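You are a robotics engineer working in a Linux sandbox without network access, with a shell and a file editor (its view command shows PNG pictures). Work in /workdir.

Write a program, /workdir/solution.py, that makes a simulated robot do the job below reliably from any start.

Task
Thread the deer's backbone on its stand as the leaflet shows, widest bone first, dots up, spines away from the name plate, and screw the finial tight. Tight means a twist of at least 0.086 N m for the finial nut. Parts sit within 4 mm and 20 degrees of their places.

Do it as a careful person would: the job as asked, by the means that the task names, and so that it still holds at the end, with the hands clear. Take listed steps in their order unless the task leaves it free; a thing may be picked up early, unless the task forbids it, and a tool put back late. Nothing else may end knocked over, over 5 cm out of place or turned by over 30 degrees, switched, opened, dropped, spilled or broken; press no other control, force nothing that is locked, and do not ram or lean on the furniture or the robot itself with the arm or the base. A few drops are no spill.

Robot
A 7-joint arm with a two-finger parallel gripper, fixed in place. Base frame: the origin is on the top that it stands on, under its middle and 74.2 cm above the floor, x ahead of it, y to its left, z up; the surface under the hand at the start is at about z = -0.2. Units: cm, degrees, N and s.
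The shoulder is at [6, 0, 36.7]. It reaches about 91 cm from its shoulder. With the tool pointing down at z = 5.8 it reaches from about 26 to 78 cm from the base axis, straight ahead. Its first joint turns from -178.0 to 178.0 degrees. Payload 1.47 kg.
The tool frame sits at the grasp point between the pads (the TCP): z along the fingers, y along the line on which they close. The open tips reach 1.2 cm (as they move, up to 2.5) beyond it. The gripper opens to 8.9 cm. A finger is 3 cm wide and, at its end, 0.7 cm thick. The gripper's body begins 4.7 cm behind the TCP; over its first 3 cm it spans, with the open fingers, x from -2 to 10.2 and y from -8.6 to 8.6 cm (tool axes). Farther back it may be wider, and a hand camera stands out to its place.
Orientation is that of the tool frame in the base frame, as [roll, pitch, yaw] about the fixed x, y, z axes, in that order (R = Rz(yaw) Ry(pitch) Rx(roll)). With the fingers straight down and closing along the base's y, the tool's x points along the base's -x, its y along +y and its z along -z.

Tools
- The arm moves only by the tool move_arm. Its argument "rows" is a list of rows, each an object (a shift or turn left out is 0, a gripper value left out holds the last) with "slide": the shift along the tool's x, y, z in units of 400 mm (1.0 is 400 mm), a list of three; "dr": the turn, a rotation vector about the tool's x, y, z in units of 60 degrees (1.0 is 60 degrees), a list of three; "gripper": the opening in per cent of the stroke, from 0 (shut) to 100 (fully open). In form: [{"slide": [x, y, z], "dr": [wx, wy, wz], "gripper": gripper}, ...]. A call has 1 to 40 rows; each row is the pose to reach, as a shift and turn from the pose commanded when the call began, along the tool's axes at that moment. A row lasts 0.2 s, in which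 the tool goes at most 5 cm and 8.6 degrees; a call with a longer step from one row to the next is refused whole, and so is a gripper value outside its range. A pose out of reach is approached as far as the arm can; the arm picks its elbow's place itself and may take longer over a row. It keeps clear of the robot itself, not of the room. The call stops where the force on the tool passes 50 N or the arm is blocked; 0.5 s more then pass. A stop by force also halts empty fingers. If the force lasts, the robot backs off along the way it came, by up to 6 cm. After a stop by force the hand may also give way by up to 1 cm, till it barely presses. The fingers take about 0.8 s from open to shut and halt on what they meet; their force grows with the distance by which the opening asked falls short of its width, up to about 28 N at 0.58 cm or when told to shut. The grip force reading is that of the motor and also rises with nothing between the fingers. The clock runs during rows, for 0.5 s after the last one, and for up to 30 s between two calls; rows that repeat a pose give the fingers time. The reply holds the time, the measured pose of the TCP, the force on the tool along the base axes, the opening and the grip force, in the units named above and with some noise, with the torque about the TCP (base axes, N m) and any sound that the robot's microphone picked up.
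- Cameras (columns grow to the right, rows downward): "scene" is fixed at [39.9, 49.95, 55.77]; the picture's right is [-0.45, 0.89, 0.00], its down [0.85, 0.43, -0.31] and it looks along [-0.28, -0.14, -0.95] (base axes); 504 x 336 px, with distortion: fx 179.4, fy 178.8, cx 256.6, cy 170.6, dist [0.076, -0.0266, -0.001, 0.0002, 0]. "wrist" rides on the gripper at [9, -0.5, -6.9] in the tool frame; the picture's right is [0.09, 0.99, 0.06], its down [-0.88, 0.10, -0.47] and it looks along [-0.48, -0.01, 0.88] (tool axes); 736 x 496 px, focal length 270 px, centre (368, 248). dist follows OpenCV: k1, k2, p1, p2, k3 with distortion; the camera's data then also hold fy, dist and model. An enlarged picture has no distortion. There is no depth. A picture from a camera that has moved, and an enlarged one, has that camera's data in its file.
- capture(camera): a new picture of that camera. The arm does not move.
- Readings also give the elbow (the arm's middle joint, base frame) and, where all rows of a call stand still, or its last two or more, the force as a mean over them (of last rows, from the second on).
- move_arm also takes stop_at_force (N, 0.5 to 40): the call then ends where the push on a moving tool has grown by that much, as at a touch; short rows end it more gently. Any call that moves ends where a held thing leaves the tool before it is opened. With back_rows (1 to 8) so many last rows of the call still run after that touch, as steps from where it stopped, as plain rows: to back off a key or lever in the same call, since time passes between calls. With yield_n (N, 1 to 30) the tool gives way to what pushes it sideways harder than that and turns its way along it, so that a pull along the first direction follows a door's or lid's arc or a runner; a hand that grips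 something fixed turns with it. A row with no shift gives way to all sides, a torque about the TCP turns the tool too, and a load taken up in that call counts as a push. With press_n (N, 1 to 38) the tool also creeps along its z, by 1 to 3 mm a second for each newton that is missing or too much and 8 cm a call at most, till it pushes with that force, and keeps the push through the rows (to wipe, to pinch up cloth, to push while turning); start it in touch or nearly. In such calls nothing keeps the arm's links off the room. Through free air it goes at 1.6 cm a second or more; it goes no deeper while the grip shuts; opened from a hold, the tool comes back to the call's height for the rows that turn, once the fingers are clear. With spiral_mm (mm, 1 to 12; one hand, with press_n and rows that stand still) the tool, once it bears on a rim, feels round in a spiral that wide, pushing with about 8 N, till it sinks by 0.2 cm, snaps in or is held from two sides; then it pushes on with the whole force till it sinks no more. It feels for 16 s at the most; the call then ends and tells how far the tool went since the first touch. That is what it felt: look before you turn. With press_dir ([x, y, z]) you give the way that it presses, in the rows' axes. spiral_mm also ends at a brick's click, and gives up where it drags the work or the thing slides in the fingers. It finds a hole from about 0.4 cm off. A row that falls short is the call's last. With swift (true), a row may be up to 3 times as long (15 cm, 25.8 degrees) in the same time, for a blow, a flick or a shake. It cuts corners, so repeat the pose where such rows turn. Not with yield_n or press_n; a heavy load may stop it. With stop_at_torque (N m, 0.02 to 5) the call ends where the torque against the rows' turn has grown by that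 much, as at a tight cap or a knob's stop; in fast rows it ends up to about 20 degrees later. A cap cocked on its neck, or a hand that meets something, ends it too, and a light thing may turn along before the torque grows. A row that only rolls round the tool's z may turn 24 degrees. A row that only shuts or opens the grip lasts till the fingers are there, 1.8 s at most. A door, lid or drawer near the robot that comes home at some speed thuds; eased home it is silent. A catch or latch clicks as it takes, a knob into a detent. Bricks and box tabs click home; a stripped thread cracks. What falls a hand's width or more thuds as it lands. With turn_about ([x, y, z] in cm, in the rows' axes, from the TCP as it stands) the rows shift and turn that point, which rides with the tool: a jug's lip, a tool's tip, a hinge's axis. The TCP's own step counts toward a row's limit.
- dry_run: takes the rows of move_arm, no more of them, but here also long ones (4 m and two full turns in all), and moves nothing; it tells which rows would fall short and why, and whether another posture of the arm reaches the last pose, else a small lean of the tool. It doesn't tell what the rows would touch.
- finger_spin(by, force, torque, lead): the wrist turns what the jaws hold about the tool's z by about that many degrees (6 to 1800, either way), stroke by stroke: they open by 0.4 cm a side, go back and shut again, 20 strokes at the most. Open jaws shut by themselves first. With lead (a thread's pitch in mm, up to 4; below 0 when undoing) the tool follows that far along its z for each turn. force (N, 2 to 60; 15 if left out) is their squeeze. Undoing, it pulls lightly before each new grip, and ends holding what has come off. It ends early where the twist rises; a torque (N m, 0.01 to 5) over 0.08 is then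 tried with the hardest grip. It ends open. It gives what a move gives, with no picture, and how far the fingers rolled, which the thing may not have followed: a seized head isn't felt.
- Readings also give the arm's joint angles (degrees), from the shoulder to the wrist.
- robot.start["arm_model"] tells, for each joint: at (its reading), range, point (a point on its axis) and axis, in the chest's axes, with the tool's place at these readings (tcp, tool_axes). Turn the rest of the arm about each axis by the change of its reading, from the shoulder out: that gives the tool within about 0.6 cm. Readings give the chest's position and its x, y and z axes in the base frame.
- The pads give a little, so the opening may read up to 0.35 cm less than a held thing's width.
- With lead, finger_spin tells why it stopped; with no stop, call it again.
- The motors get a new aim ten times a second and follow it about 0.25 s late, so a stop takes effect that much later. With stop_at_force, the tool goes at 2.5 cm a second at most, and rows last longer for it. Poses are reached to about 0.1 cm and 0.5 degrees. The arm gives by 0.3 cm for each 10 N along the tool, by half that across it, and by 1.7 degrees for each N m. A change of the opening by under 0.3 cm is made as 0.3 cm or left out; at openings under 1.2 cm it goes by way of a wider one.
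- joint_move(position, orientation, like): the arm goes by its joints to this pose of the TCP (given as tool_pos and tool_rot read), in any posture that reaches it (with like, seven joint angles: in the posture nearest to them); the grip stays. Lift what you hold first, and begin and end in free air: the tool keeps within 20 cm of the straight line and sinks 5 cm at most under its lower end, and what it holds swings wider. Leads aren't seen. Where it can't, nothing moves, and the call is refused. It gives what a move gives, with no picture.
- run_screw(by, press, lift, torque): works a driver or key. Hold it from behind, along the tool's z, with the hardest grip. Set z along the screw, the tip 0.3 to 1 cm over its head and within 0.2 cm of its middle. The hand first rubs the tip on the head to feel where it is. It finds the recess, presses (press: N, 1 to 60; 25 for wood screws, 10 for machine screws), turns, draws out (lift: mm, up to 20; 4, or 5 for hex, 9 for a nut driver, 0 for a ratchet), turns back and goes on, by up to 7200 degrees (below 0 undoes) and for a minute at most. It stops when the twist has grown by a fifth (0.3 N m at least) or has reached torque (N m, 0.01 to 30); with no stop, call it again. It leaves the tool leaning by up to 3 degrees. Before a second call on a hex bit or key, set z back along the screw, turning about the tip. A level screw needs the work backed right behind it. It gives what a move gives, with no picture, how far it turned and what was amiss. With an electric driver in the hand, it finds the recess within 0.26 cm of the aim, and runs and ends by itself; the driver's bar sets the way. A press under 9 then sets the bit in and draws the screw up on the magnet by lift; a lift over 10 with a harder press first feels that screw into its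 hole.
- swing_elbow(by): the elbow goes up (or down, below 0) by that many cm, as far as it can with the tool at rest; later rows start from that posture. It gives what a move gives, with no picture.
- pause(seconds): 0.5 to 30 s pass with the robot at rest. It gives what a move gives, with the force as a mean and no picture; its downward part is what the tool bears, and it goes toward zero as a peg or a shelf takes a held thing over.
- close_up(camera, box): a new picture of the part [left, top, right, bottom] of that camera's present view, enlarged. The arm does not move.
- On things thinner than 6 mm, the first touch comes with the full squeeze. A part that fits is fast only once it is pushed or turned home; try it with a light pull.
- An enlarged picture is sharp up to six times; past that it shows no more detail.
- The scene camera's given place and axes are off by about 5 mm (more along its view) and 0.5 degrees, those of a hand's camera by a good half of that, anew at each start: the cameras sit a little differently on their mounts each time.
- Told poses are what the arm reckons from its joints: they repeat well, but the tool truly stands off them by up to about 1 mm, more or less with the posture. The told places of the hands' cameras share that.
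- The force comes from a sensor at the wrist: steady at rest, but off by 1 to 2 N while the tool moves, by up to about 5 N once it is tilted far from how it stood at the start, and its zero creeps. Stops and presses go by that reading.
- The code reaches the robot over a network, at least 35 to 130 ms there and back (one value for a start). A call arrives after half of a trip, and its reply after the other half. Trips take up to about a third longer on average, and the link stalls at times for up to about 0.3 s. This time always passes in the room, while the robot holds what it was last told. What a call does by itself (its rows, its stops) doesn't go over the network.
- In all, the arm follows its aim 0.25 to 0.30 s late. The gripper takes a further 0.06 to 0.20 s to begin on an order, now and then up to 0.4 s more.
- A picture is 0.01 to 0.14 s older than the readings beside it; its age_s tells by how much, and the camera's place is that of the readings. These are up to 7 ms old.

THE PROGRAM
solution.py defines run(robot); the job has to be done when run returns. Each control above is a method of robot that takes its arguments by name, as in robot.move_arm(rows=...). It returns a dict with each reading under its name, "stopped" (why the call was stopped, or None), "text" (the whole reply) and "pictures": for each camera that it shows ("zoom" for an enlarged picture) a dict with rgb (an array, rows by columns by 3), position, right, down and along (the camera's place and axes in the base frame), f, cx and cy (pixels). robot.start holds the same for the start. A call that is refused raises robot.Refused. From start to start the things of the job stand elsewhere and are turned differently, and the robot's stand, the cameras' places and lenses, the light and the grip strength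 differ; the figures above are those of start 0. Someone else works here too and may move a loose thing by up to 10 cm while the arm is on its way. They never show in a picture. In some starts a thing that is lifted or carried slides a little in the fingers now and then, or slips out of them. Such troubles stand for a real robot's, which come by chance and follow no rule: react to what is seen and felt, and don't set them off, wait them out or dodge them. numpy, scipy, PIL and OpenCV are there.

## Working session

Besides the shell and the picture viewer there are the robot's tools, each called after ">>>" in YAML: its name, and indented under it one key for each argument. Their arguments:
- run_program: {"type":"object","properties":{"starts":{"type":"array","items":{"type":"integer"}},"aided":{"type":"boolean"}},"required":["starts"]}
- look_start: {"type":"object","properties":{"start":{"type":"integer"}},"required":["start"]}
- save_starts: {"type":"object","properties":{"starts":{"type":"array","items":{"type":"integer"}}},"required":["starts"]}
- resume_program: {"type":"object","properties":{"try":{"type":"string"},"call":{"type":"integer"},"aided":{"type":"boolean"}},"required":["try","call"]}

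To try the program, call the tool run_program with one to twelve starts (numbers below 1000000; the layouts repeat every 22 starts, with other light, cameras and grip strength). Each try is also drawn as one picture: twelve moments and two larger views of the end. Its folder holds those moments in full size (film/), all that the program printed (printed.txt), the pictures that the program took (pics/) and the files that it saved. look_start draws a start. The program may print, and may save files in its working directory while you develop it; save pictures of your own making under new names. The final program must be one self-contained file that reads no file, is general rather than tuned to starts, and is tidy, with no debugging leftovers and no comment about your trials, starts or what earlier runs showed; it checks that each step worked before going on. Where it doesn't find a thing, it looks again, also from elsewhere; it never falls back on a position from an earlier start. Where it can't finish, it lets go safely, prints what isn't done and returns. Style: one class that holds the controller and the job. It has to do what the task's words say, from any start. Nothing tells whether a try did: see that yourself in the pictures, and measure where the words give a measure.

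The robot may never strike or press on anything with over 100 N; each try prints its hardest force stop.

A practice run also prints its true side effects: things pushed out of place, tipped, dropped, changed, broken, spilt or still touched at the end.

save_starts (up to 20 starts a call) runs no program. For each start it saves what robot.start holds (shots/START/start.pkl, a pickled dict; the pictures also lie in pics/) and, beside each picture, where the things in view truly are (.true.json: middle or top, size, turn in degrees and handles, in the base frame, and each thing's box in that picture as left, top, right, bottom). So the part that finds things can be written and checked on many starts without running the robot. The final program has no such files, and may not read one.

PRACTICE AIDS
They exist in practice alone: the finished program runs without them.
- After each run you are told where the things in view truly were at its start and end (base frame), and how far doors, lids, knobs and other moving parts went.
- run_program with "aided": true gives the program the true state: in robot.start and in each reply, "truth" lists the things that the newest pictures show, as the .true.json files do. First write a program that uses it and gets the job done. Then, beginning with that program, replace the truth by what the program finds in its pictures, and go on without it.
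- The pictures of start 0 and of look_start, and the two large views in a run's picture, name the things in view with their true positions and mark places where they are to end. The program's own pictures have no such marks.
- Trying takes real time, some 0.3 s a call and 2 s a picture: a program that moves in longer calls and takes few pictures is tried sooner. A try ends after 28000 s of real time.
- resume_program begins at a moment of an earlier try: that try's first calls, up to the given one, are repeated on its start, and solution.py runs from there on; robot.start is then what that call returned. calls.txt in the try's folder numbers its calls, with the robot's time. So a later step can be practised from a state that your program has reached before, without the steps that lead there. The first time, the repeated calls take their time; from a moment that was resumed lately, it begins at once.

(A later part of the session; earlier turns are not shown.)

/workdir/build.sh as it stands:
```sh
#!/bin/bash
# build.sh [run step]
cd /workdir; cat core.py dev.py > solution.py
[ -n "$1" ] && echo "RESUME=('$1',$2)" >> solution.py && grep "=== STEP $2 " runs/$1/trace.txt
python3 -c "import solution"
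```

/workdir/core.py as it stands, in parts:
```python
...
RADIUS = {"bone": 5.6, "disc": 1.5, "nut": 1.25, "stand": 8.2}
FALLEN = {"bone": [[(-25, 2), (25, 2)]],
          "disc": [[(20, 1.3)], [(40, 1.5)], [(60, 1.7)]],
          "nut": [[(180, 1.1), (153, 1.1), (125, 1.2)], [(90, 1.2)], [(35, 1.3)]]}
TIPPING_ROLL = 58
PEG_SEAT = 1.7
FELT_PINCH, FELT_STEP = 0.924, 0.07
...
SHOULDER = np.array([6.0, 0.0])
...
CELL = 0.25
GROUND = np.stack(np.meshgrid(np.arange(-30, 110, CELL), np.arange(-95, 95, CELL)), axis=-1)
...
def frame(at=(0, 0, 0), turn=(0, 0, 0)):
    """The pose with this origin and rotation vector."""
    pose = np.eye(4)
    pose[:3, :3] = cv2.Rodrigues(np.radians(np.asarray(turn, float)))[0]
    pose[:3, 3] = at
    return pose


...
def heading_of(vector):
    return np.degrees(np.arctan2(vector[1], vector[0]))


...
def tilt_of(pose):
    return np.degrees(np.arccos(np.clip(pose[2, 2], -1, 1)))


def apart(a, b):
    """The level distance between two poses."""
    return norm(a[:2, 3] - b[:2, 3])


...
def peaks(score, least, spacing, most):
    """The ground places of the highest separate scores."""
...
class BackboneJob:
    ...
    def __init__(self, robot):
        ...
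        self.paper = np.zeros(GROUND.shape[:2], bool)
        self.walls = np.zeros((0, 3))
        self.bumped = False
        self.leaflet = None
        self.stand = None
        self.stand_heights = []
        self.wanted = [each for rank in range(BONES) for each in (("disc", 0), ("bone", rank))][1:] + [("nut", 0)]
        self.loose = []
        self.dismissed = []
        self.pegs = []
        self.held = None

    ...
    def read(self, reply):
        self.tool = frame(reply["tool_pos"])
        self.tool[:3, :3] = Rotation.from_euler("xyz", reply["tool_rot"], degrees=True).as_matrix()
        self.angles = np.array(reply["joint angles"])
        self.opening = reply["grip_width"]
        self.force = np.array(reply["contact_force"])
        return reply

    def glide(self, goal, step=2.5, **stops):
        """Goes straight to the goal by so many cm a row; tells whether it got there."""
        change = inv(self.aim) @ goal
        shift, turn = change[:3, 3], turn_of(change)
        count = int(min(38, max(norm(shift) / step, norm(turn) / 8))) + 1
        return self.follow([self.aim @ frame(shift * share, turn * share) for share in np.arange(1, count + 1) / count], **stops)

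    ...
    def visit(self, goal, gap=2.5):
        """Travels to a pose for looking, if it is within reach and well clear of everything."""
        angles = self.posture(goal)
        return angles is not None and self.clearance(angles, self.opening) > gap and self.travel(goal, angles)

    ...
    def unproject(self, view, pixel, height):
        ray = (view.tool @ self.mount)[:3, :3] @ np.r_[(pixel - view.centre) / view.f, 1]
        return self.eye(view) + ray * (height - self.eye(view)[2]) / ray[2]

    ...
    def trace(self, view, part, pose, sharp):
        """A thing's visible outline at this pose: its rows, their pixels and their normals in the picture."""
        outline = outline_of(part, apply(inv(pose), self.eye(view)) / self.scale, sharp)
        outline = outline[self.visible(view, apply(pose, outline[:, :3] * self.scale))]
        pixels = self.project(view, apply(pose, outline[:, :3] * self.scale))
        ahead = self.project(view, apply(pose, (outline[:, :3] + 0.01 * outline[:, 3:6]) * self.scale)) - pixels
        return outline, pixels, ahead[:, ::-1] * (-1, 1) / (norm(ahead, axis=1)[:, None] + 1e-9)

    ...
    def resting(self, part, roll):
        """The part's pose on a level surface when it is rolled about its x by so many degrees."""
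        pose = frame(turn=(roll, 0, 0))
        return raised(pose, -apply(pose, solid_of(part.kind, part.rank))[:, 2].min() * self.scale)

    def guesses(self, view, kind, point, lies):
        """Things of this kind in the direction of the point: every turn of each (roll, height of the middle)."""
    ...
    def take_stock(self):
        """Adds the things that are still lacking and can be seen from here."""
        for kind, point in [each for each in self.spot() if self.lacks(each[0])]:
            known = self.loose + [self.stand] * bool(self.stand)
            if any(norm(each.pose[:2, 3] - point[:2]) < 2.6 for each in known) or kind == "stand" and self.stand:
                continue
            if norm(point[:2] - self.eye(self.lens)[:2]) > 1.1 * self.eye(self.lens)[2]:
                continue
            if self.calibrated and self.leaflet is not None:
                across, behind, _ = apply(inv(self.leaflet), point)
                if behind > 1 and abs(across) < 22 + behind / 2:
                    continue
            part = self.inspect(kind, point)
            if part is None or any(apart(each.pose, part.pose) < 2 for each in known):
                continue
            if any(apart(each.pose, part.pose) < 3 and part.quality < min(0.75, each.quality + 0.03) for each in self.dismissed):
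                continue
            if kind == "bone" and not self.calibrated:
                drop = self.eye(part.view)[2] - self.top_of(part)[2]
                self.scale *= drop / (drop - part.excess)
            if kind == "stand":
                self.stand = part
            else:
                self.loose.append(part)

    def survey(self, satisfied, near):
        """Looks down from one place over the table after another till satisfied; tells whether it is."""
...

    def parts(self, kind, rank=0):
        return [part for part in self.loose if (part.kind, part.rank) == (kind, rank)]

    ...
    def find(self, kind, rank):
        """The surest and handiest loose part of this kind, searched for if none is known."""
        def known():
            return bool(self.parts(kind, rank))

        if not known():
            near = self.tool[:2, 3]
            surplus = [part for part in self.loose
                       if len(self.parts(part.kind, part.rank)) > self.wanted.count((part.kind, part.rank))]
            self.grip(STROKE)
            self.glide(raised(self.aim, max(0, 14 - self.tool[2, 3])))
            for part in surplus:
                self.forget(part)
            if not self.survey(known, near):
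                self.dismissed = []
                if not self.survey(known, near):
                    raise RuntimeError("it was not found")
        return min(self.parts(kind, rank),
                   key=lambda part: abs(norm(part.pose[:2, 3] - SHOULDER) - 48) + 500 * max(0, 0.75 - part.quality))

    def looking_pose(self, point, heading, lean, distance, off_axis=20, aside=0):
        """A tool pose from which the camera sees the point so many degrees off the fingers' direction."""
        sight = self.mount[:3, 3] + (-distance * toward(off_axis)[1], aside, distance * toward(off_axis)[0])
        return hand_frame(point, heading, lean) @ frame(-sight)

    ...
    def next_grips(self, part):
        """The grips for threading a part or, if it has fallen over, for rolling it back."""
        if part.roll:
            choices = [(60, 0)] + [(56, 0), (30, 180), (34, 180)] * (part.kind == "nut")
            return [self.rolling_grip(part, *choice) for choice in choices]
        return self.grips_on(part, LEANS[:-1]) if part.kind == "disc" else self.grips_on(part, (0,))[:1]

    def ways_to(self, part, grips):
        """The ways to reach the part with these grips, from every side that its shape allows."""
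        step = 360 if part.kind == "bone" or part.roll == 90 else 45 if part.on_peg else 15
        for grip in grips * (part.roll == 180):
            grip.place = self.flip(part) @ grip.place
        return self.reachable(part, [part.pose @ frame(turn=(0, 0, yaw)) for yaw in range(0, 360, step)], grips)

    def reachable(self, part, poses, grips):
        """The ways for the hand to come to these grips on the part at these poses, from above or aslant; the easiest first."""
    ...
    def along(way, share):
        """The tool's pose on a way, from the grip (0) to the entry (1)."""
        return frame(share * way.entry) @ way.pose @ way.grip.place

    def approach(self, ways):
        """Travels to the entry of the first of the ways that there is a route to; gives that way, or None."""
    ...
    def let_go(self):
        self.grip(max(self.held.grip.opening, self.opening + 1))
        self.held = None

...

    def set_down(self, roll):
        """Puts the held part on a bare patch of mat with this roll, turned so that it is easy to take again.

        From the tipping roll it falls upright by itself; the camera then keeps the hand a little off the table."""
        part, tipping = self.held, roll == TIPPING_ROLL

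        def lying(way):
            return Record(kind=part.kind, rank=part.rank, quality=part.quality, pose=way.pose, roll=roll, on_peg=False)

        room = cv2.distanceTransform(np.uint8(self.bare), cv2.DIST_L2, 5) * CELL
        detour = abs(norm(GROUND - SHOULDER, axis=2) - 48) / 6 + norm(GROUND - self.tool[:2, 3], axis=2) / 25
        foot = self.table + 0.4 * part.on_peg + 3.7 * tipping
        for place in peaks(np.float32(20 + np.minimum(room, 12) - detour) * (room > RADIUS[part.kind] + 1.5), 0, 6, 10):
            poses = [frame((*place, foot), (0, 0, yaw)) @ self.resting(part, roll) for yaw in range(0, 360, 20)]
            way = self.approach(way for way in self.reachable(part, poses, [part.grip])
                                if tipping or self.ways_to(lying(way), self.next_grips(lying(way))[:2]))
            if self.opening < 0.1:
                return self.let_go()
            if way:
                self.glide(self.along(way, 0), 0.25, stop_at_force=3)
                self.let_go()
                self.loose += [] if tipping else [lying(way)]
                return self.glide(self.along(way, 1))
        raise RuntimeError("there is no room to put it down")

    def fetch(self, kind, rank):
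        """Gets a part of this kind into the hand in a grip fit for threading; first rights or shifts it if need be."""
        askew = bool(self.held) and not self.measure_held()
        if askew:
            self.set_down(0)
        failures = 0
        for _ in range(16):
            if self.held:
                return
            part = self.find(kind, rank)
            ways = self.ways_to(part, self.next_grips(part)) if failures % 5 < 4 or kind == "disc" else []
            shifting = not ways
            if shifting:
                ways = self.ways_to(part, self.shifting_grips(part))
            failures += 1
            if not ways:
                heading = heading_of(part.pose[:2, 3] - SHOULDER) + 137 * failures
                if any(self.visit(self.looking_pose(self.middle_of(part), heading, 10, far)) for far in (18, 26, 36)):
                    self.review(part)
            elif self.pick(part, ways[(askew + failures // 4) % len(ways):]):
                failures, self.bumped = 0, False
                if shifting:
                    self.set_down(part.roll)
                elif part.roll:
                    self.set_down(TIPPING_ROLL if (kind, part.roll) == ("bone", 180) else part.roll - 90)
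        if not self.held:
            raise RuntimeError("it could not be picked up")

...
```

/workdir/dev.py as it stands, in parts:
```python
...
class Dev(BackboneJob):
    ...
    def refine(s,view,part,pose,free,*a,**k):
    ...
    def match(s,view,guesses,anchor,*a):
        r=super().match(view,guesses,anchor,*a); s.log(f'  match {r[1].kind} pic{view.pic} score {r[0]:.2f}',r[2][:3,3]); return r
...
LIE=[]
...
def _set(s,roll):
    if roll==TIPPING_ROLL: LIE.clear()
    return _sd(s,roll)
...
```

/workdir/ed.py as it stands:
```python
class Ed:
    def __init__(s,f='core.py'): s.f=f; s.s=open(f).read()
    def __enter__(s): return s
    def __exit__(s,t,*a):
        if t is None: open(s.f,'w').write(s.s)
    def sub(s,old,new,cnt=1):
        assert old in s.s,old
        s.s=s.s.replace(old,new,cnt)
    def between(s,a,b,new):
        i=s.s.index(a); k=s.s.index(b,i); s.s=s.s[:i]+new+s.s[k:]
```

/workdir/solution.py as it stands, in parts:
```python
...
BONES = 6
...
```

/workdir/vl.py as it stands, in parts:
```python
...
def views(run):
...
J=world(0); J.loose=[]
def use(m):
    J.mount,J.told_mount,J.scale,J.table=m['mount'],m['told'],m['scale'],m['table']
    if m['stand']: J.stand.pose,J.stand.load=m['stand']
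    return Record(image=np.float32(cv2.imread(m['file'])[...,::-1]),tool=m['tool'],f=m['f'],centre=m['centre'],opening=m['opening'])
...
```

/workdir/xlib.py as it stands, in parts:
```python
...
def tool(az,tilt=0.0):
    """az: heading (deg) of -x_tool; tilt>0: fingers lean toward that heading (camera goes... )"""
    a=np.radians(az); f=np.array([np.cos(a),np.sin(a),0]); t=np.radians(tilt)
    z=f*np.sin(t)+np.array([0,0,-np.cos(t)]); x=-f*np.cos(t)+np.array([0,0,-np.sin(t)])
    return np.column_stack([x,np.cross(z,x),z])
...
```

View /workdir/v/a.png

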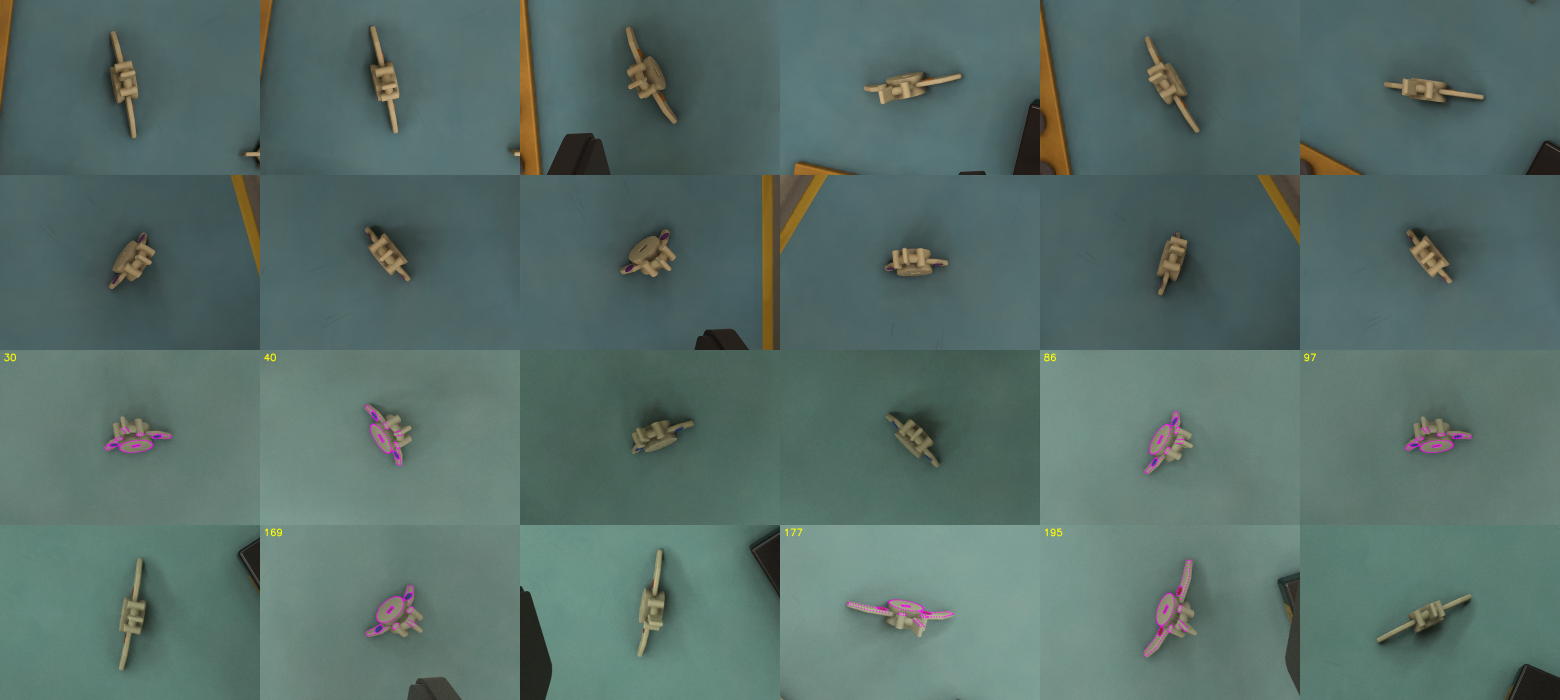

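```bash
cd /workdir && cat > e.py <<'E'
from ed import Ed
with Ed() as e:
    e.sub('''"bone": [[(-25, 2), (25, 2)]],''','''"bone": [[(-25, 2), (25, 2)], [(80, 1.75), (100, 1.75)]],''')
    e.sub("TIPPING_ROLL = 58\n","")
    e.between('''    def set_down(self, roll):''','''    def fetch(self''','''    def set_down(self, roll):
        """Puts the held part on a bare patch of mat with this roll, turned so that it is easy to take again."""
        part = self.held
        steady_roll = 78 + part.rank if (part.kind, roll) == ("bone", 90) else roll

        def lying(way):
            return Record(kind=part.kind, rank=part.rank, quality=part.quality, pose=way.pose, roll=roll, on_peg=False)

        room = cv2.distanceTransform(np.uint8(self.bare), cv2.DIST_L2, 5) * CELL
        detour = abs(norm(GROUND - SHOULDER, axis=2) - 48) / 6 + norm(GROUND - self.tool[:2, 3], axis=2) / 25
        foot = self.table + 0.4 * part.on_peg
        for place in peaks(np.float32(20 + np.minimum(room, 12) - detour) * (room > RADIUS[part.kind] + 1.5), 0, 6, 10):
            poses = [frame((*place, foot), (0, 0, yaw)) @ self.resting(part, steady_roll) for yaw in range(0, 360, 20)]
            way = self.approach(way for way in self.reachable(part, poses, [part.grip])
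                                if self.ways_to(lying(way), self.next_grips(lying(way))[:2]))
            if self.opening < 0.1:
                return self.let_go()
            if way:
                self.glide(self.along(way, 0), 0.25, stop_at_force=3)
                self.let_go()
                self.loose.append(lying(way))
                return self.glide(self.along(way, 1))
        raise RuntimeError("there is no room to put it down")

''')
    e.sub('''        self.dismissed = []
        self.pegs''','''        self.dismissed = []
        self.unexplained = []
        self.pegs''')
    e.sub('''            if part is None or any(apart(each.pose, part.pose) < 2 for each in known):
''','''            if part is None:
                self.unexplained.append(point)
            if part is None or any(apart(each.pose, part.pose) < 2 for each in known):
''')
    e.sub('''    def parts(self, kind, rank=0):''','''    def peer(self, satisfied):
        """Looks from all sides at what was spotted most often but never made out, till satisfied; tells whether it is."""
        points = np.reshape(self.unexplained, (-1, 3))
        for _ in range(4):
            if not len(points):
                break
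            alike = max(norm(points[:, None] - points, axis=2) < 3, key=np.sum)
            point, points = points[alike].mean(axis=0), points[~alike]
            for heading in range(0, 360, 60):
                sights = (heading, -10, 24, 30), (heading + 180, 55, 24, 15), (heading, -5, 36, 30)
                if not satisfied() and any(self.visit(self.looking_pose(point, *sight)) for sight in sights):
                    self.take_stock()
        return satisfied()

    def parts(self, kind, rank=0):''')
    e.sub('''            if not self.survey(known, near):
                self.dismissed = []
''','''            self.unexplained = []
            if not self.survey(known, near) and not self.peer(known):
                self.dismissed = []
''')
with Ed('dev.py') as e:
    e.sub("if roll==TIPPING_ROLL: LIE.clear()","if roll==0: LIE.clear()")
E
python e.py; cat > t18.py <<'E'
from vl import *
V=views('029_start11'); J.calibrated=True; ims=[]
for k in (53,187,197,206):
    v=use(V[k]); c=J.unproject(v,np.array([368,248.]),J.table+1.8)
    sc,p,pose=J.match(v,J.guesses(v,'bone',c,FALLEN['bone'][1]),c,1.8,7); pose2,q=J.refine(v,p,pose,range(6),(0.25,0.25,0.15,0.08))
    print(k,sc,q,tilt_of(pose),tilt_of(pose2),heading_of(pose[:2,0]))
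E
python t18.py; python - <<'E'
import re,numpy as np
for run in ('029_start11','029_start6'):
    T=open(f'/workdir/runs/{run}/trace.txt').read().split('=== STEP')
    for t in T[1:]:
        P=[np.array(m.split(),float)[:2] for m in re.findall(r'match bone pic\d+ score \S+ \[([^\]]*)\]\n[^\n]*\n< inspect None',t)]
        P=np.array(P[:len(P)//2]); out=[]
        while len(P) and len(out)<6:
            a=max(np.linalg.norm(P[:,None]-P,axis=2)<3.5,key=np.sum); out.append((int(a.sum()),P[a].mean(0).round().tolist())); P=P[~a]
        print(run,out)
E
```

```text
53 0.47937462 0.3103448275862069 80.0 83.3428641896318 -23.999999999999996
187 0.43622303 0.4396551724137931 80.0 80.65033052040762 -96.0
197 0.49891442 0.5689655172413793 80.0 86.59239322822265 -96.0
206 0.4125617 0.29310344827586204 80.0 81.43313174427912 -96.0
029_start11 [(5, [66.0, -12.0]), (4, [53.0, -30.0]), (4, [61.0, -6.0]), (4, [42.0, 14.0]), (3, [49.0, 8.0]), (3, [-8.0, 33.0])]
029_start11 [(3, [-7.0, 34.0]), (2, [23.0, 59.0]), (1, [98.0, -54.0]), (1, [95.0, -55.0]), (1, [-11.0, 33.0]), (1, [92.0, -10.0])]
029_start11 [(5, [38.0, 35.0]), (2, [23.0, 60.0]), (2, [-9.0, 31.0]), (1, [99.0, -53.0]), (1, [94.0, -55.0]), (1, [-6.0, 34.0])]
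029_start6 [(6, [65.0, -21.0]), (5, [56.0, 1.0]), (4, [49.0, -22.0]), (4, [-14.0, 61.0]), (3, [29.0, -22.0]), (3, [-15.0, 81.0])]
029_start6 [(6, [13.0, 47.0]), (5, [64.0, -21.0]), (4, [56.0, 1.0]), (4, [-14.0, 60.0]), (4, [40.0, -22.0]), (3, [-14.0, 74.0])]
029_start6 [(6, [-13.0, 38.0]), (5, [13.0, 47.0]), (5, [63.0, -21.0]), (5, [55.0, 1.0]), (5, [46.0, -22.0]), (4, [-14.0, 61.0])]
```

```bash
cd /workdir && cat > e.py <<'E'
from ed import Ed
with Ed() as e:
    e.sub('''        for _ in range(4):
            if not len(points):''','''        for _ in range(8):
            if not len(points):''')
    e.sub('''most = {"bone": BONES + 2, "stand": 2, "disc": BONES + 2, "nut": 3}''','''most = {"bone": BONES + 5, "stand": 2, "disc": BONES + 2, "nut": 3}''')
E
python e.py; ./build.sh; echo "DRILL=lambda r:[('bone',int(k),n) for k,n in zip(r.permutation(6),(-1,-1,3))]" >> solution.py
```

```text
(no output)
```

>>> run_program:
  starts: [11,6]
  aided: true

```text
start 11: the program ran to its end; ended at 52 s after 53 calls; force stops 0; side effects: bb orange is still touched; picture: runs/030_start11/film.png
truly, at the start (base frame, cm): red-dotted vertebra middle [24.7, 6.7, 0.7], turned 132.0 degrees; felt disc middle [52.7, -12.2, 1.7], turned -41.0 degrees; orange-dotted vertebra middle [35.2, -29.6, 0.7], turned 118.0 degrees; felt disc middle [56.5, -15.6, 1.7], turned -41.0 degrees; yellow-dotted vertebra middle [60.7, -51.3, 0.7], turned 66.0 degrees; felt disc middle [60.3, -19.0, 1.7], turned -41.0 degrees; green-dotted vertebra middle [39.6, -39.0, 0.7], turned -33.0 degrees; felt disc middle [64.2, -22.3, 1.7], turned -41.0 degrees; blue-dotted vertebra middle [44.9, -2.4, 0.7], turned 31.0 degrees; felt disc middle [68.0, -25.7, 1.7],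 turned -41.0 degrees; purple-dotted vertebra middle [21.4, -14.3, 0.7], turned -29.0 degrees; finial nut middle [75.1, -28.0, 0.8], turned -32.0 degrees; backbone stand middle [41.6, -15.5, 8.6], turned -43.0 degrees; disc board middle [60.3, -19.0, 1.0], turned -41.0 degrees; backbone leaflet middle [60.1, 6.9, 13.0], turned -48.0 degrees
truly, at the end (base frame, cm): red-dotted vertebra middle [24.7, 6.7, 0.7], turned 132.0 degrees; felt disc middle [52.7, -12.2, 1.7], turned -41.0 degrees; orange-dotted vertebra middle [35.2, -29.6, 5.7], turned 119.0 degrees; felt disc middle [56.5, -15.6, 1.7], turned -41.0 degrees; yellow-dotted vertebra middle [60.7, -51.3, 0.7], turned 66.0 degrees; felt disc middle [60.3, -19.0, 1.7], turned -41.0 degrees; green-dotted vertebra middle [39.6, -39.0, 0.7], turned -33.0 degrees; felt disc middle [64.2, -22.3, 1.7], turned -41.0 degrees; blue-dotted vertebra middle [44.9, -2.4, 0.7], turned 31.0 degrees; felt disc middle [68.0, -25.7, 1.7], turned -41.0 degrees; purple-dotted vertebra middle [21.4, -14.3, 0.7], turned -29.0 degrees; finial nut middle [75.1, -28.0, 0.8], turned -32.0 degrees; backbone stand middle [41.6, -15.5, 8.6], turned -43.0 degrees; disc board middle [60.3, -19.0, 1.0], turned -41.0 degrees
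Traceback (most recent call last):
  File "solution.py", line 1597, in run
    try: drill(Dev(spy),np.random.default_rng(int(abs(robot.start['tool_pos'][0])*100))) if DRILL else Dev(spy).run()
         ~~~~~^^^^^^^^^^^^^^^^^^^^^^^^^^^^^^^^^^^^^^^^^^^^^^^^^^^^^^^^^^^^^^^^^^^^^^^^^^
  File "solution.py", line 1586, in drill
    s.fetch(kind,rank); ok=s.measure_held(); print(s.k,kind,rank,'fetched',ok,'calls',s.robot.n-c); s.k+=1
    ~~~~~~~^^^^^^^^^^^
  File "solution.py", line 1524, in f
    t=time.time(); r=getattr(BackboneJob,name)(s,*a,**k); s.log('<',name,d(r),'(%.1fs)'%(time.time()-t)); return r
                     ~~~~~~~~~~~~~~~~~~~~~~~~~^^^^^^^^^^
  File "solution.py", line 1261, in fetch
    self.set_down(TIPPING_ROLL if (kind, part.roll) == ("bone", 180) else part.roll - 90)
                  ^^^^^^^^^^^^
NameError: name 'TIPPING_ROLL' is not defined

real 47 s

start 6: the program ran to its end; ended at 85 s after 66 calls; force stops 0; side effects: bb blue is still touched; picture: runs/030_start6/film.png
truly, at the start (base frame, cm): red-dotted vertebra middle [20.7, 65.9, 0.8], turned -76.0 degrees; felt disc middle [40.4, 30.7, 1.7], turned -91.0 degrees; orange-dotted vertebra middle [31.9, 70.1, 0.8], turned -98.0 degrees; felt disc middle [40.3, 25.9, 1.7], turned -91.0 degrees; yellow-dotted vertebra middle [32.5, 59.6, 0.8], turned 50.0 degrees; felt disc middle [40.2, 21.1, 1.7], turned -91.0 degrees; green-dotted vertebra middle [26.6, 8.1, 0.8], turned 24.0 degrees; felt disc middle [40.2, 16.3, 1.7], turned -91.0 degrees; blue-dotted vertebra middle [26.3, 21.3, 0.8], turned -22.0 degrees; felt disc middle [40.1, 11.5, 1.7], turned -91.0 degrees; purple-dotted vertebra middle [15.1, 32.0, 0.8], turned 82.0 degrees; finial nut middle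 [19.1, 11.3, 0.9], turned 71.0 degrees; disc board middle [40.2, 21.1, 1.1], turned -91.0 degrees; backbone stand middle [28.8, 44.6, 8.2], turned -77.0 degrees; backbone leaflet middle [55.3, 41.0, 13.3], turned -90.0 degrees
truly, at the end (base frame, cm): red-dotted vertebra middle [20.7, 65.9, 0.8], turned -76.0 degrees; felt disc middle [40.4, 30.7, 1.7], turned -91.0 degrees; orange-dotted vertebra middle [31.9, 70.1, 0.8], turned -98.0 degrees; felt disc middle [40.3, 25.9, 1.7], turned -91.0 degrees; yellow-dotted vertebra middle [32.5, 59.6, 0.8], turned 50.0 degrees; felt disc middle [40.2, 21.1, 1.7], turned -91.0 degrees; green-dotted vertebra middle [26.6, 8.1, 0.8], turned 24.0 degrees; felt disc middle [40.2, 16.3, 1.7], turned -91.0 degrees; blue-dotted vertebra middle [53.3, 2.5, 5.7], turned 39.0 degrees; felt disc middle [40.1, 11.5, 1.7], turned -91.0 degrees; purple-dotted vertebra middle [15.1, 32.0, 0.8], turned 82.0 degrees; finial nut middle [19.1, 11.3, 0.9], turned 71.0 degrees; disc board middle [40.2, 21.1, 1.1], turned -91.0 degrees; backbone leaflet middle [55.3, 41.0, 13.3], turned -90.0 degrees
Traceback (most recent call last):
  File "solution.py", line 1597, in run
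    try: drill(Dev(spy),np.random.default_rng(int(abs(robot.start['tool_pos'][0])*100))) if DRILL else Dev(spy).run()
         ~~~~~^^^^^^^^^^^^^^^^^^^^^^^^^^^^^^^^^^^^^^^^^^^^^^^^^^^^^^^^^^^^^^^^^^^^^^^^^^
  File "solution.py", line 1586, in drill
    s.fetch(kind,rank); ok=s.measure_held(); print(s.k,kind,rank,'fetched',ok,'calls',s.robot.n-c); s.k+=1
    ~~~~~~~^^^^^^^^^^^
  File "solution.py", line 1524, in f
    t=time.time(); r=getattr(BackboneJob,name)(s,*a,**k); s.log('<',name,d(r),'(%.1fs)'%(time.time()-t)); return r
                     ~~~~~~~~~~~~~~~~~~~~~~~~~^^^^^^^^^^
  File "solution.py", line 1261, in fetch
    self.set_down(TIPPING_ROLL if (kind, part.roll) == ("bone", 180) else part.roll - 90)
                  ^^^^^^^^^^^^
NameError: name 'TIPPING_ROLL' is not defined

real 73 s
```

```bash
cd /workdir && sed -i 's/self.set_down(TIPPING_ROLL if (kind, part.roll) == ("bone", 180) else part.roll - 90)/self.set_down(part.roll - 90)/' core.py && cat > lint.py <<'E'
import symtable,builtins,ast,re,sys
src=open('core.py').read(); top=symtable.symtable(src,'core','exec')
defined={s.get_name() for s in top.get_symbols() if s.is_assigned() or s.is_imported() or s.is_namespace()}|set(dir(builtins))
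def walk(t):
    for s in t.get_symbols():
        if s.is_global() and s.is_referenced() and s.get_name() not in defined: print('UNDEFINED',s.get_name(),'in',t.get_name())
    for c in t.get_children(): walk(c)
walk(top)
for n in defined-set(dir(builtins)):
    if len(re.findall(r'\b%s\b'%n,src))<2: print('unused',n)
attrs=set(re.findall(r'def (\w+)',src))|{n.attr for n in ast.walk(ast.parse(src)) if isinstance(n,ast.Attribute) and isinstance(n.ctx,ast.Store)}
for a in set(re.findall(r'self\.(\w+)',src))-attrs: print('UNDEFINED self.'+a)
for a in attrs:
    if len(re.findall(r'\b%s\b'%a,src))<2 and a!='__init__': print('unused attr',a)
for a in {n.attr for n in ast.walk(ast.parse(src)) if isinstance(n,ast.Attribute) and isinstance(n.ctx,ast.Store)}-{n.attr for n in ast.walk(ast.parse(src)) if isinstance(n,ast.Attribute) and isinstance(n.ctx,ast.Load)}: print('never read',a)
E
echo "python /workdir/lint.py" >> build.sh; ./build.sh; echo "DRILL=lambda r:[('bone',int(k),n) for k,n in zip(r.permutation(6),(-1,-1,3))]" >> solution.py
```

```text
never read force
```

>>> run_program:
  starts: [11,6]
  aided: true

```text
start 11: the program ran to its end; ended at 1046 s after 532 calls; force stops 1, the hardest at 74 N; side effects: none; picture: runs/031_start11/film.png
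truly, at the start (base frame, cm): red-dotted vertebra middle [24.7, 6.7, 0.7], turned 132.0 degrees; felt disc middle [52.7, -12.2, 1.7], turned -41.0 degrees; orange-dotted vertebra middle [35.2, -29.6, 0.7], turned 118.0 degrees; felt disc middle [56.5, -15.6, 1.7], turned -41.0 degrees; yellow-dotted vertebra middle [60.7, -51.3, 0.7], turned 66.0 degrees; felt disc middle [60.3, -19.0, 1.7], turned -41.0 degrees; green-dotted vertebra middle [39.6, -39.0, 0.7], turned -33.0 degrees; felt disc middle [64.2, -22.3, 1.7], turned -41.0 degrees; blue-dotted vertebra middle [44.9, -2.4, 0.7], turned 31.0 degrees; felt disc middle [68.0, -25.7, 1.7], turned -41.0 degrees; purple-dotted vertebra middle [21.4, -14.3, 0.7], turned -29.0 degrees; finial nut middle [75.1, -28.0, 0.8], turned -32.0 degrees; backbone stand middle [41.6, -15.5, 8.6], turned -43.0 degrees; disc board middle [60.3, -19.0, 1.0], turned -41.0 degrees; backbone leaflet middle [60.1, 6.9, 13.0], turned -48.0 degrees
truly, at the end (base frame, cm): red-dotted vertebra middle [24.7, 6.7, 0.7], turned 132.0 degrees; felt disc middle [52.7, -12.2, 1.7], turned -41.0 degrees; orange-dotted vertebra middle [52.0, -32.7, 0.7], turned 160.0 degrees; felt disc middle [56.5, -15.6, 1.7], turned -41.0 degrees; yellow-dotted vertebra middle [53.9, -38.0, 2.8], turned -140.0 degrees; felt disc middle [60.3, -19.0, 1.7], turned -41.0 degrees; green-dotted vertebra middle [39.6, -39.0, 0.7], turned -33.0 degrees; felt disc middle [64.2, -22.3, 1.7], turned -41.0 degrees; blue-dotted vertebra middle [44.9, -2.4, 0.7], turned 31.0 degrees; felt disc middle [68.0, -25.7, 1.7], turned -41.0 degrees; purple-dotted vertebra middle [30.6, -27.8, 2.5], turned -80.0 degrees; finial nut middle [75.1, -28.0, 0.8], turned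 -32.0 degrees; backbone stand middle [41.6, -15.5, 8.6], turned -43.0 degrees; backbone leaflet middle [60.1, 6.9, 13.0], turned -48.0 degrees; disc board middle [60.3, -19.0, 1.0], turned -41.0 degrees
2 bone 1 fetched True calls 76
3 bone 2 FAILED it was not found
4 bone 5 FAILED it was not found
real 849 s

start 6: the program ran to its end; ended at 1579 s after 1279 calls; force stops 0; side effects: none; picture: runs/031_start6/film.png
truly, at the start (base frame, cm): red-dotted vertebra middle [20.7, 65.9, 0.8], turned -76.0 degrees; felt disc middle [40.4, 30.7, 1.7], turned -91.0 degrees; orange-dotted vertebra middle [31.9, 70.1, 0.8], turned -98.0 degrees; felt disc middle [40.3, 25.9, 1.7], turned -91.0 degrees; yellow-dotted vertebra middle [32.5, 59.6, 0.8], turned 50.0 degrees; felt disc middle [40.2, 21.1, 1.7], turned -91.0 degrees; green-dotted vertebra middle [26.6, 8.1, 0.8], turned 24.0 degrees; felt disc middle [40.2, 16.3, 1.7], turned -91.0 degrees; blue-dotted vertebra middle [26.3, 21.3, 0.8], turned -22.0 degrees; felt disc middle [40.1, 11.5, 1.7], turned -91.0 degrees; purple-dotted vertebra middle [15.1, 32.0, 0.8], turned 82.0 degrees; finial nut middle [19.1, 11.3, 0.9], turned 71.0 degrees; disc board middle [40.2, 21.1, 1.1], turned -91.0 degrees; backbone stand middle [28.8, 44.6, 8.2], turned -77.0 degrees; backbone leaflet middle [55.3, 41.0, 13.3], turned -90.0 degrees
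truly, at the end (base frame, cm): red-dotted vertebra middle [0.0, 44.3, 2.8], turned 20.0 degrees; orange-dotted vertebra middle [15.6, 61.9, 0.8], turned -120.0 degrees; yellow-dotted vertebra middle [32.5, 59.6, 0.8], turned 50.0 degrees; felt disc middle [40.2, 21.1, 1.7], turned -91.0 degrees; green-dotted vertebra middle [26.6, 8.1, 0.8], turned 24.0 degrees; felt disc middle [40.2, 16.3, 1.7], turned -91.0 degrees; blue-dotted vertebra middle [12.1, 47.8, 2.6], turned 100.0 degrees; felt disc middle [40.1, 11.5, 1.7], turned -91.0 degrees; purple-dotted vertebra middle [15.1, 32.0, 0.8], turned 82.0 degrees; finial nut middle [19.1, 11.3, 0.9], turned 71.0 degrees; backbone stand middle [28.8, 44.6, 8.2], turned -77.0 degrees; backbone leaflet middle [55.3, 41.0, 13.3], turned -90.0 degrees
2 bone 4 FAILED it was not found
3 bone 0 FAILED it was not found
4 bone 1 fetched True calls 23
5 bone 1 fetched True calls 22
6 bone 1 fetched True calls 20
7 bone 1 fetched True calls 20
real 1892 s
```

```bash
cd /workdir && ls && wc core.py dev.py
```

```text
build.sh
c1.py
core.py
dev.py
draw.py
e.py
ed.py
ev.sh
exp.py
exp_head.py
f1.py
f2.py
fit0.py
g1.py
keep
layouts.pkl
lint.py
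m.py
m2.py
mats.pkl
mc.py
offline.py
ortho.py
ov.py
pics
runs
shots
sm.sh
solution.py
start0
t1.py
t10.py
t11.py
t12.py
t13.py
t14.py
t15.py
t16.py
t17.py
t18.py
t2.py
t3.py
t4.py
t5.py
t6.py
t7.py
t8.py
t9.py
tile.py
tr.sh
v
vl.py
xlib.py
 1471  9277 78736 core.py
  128   555  8192 dev.py
 1599  9832 86928 total
```

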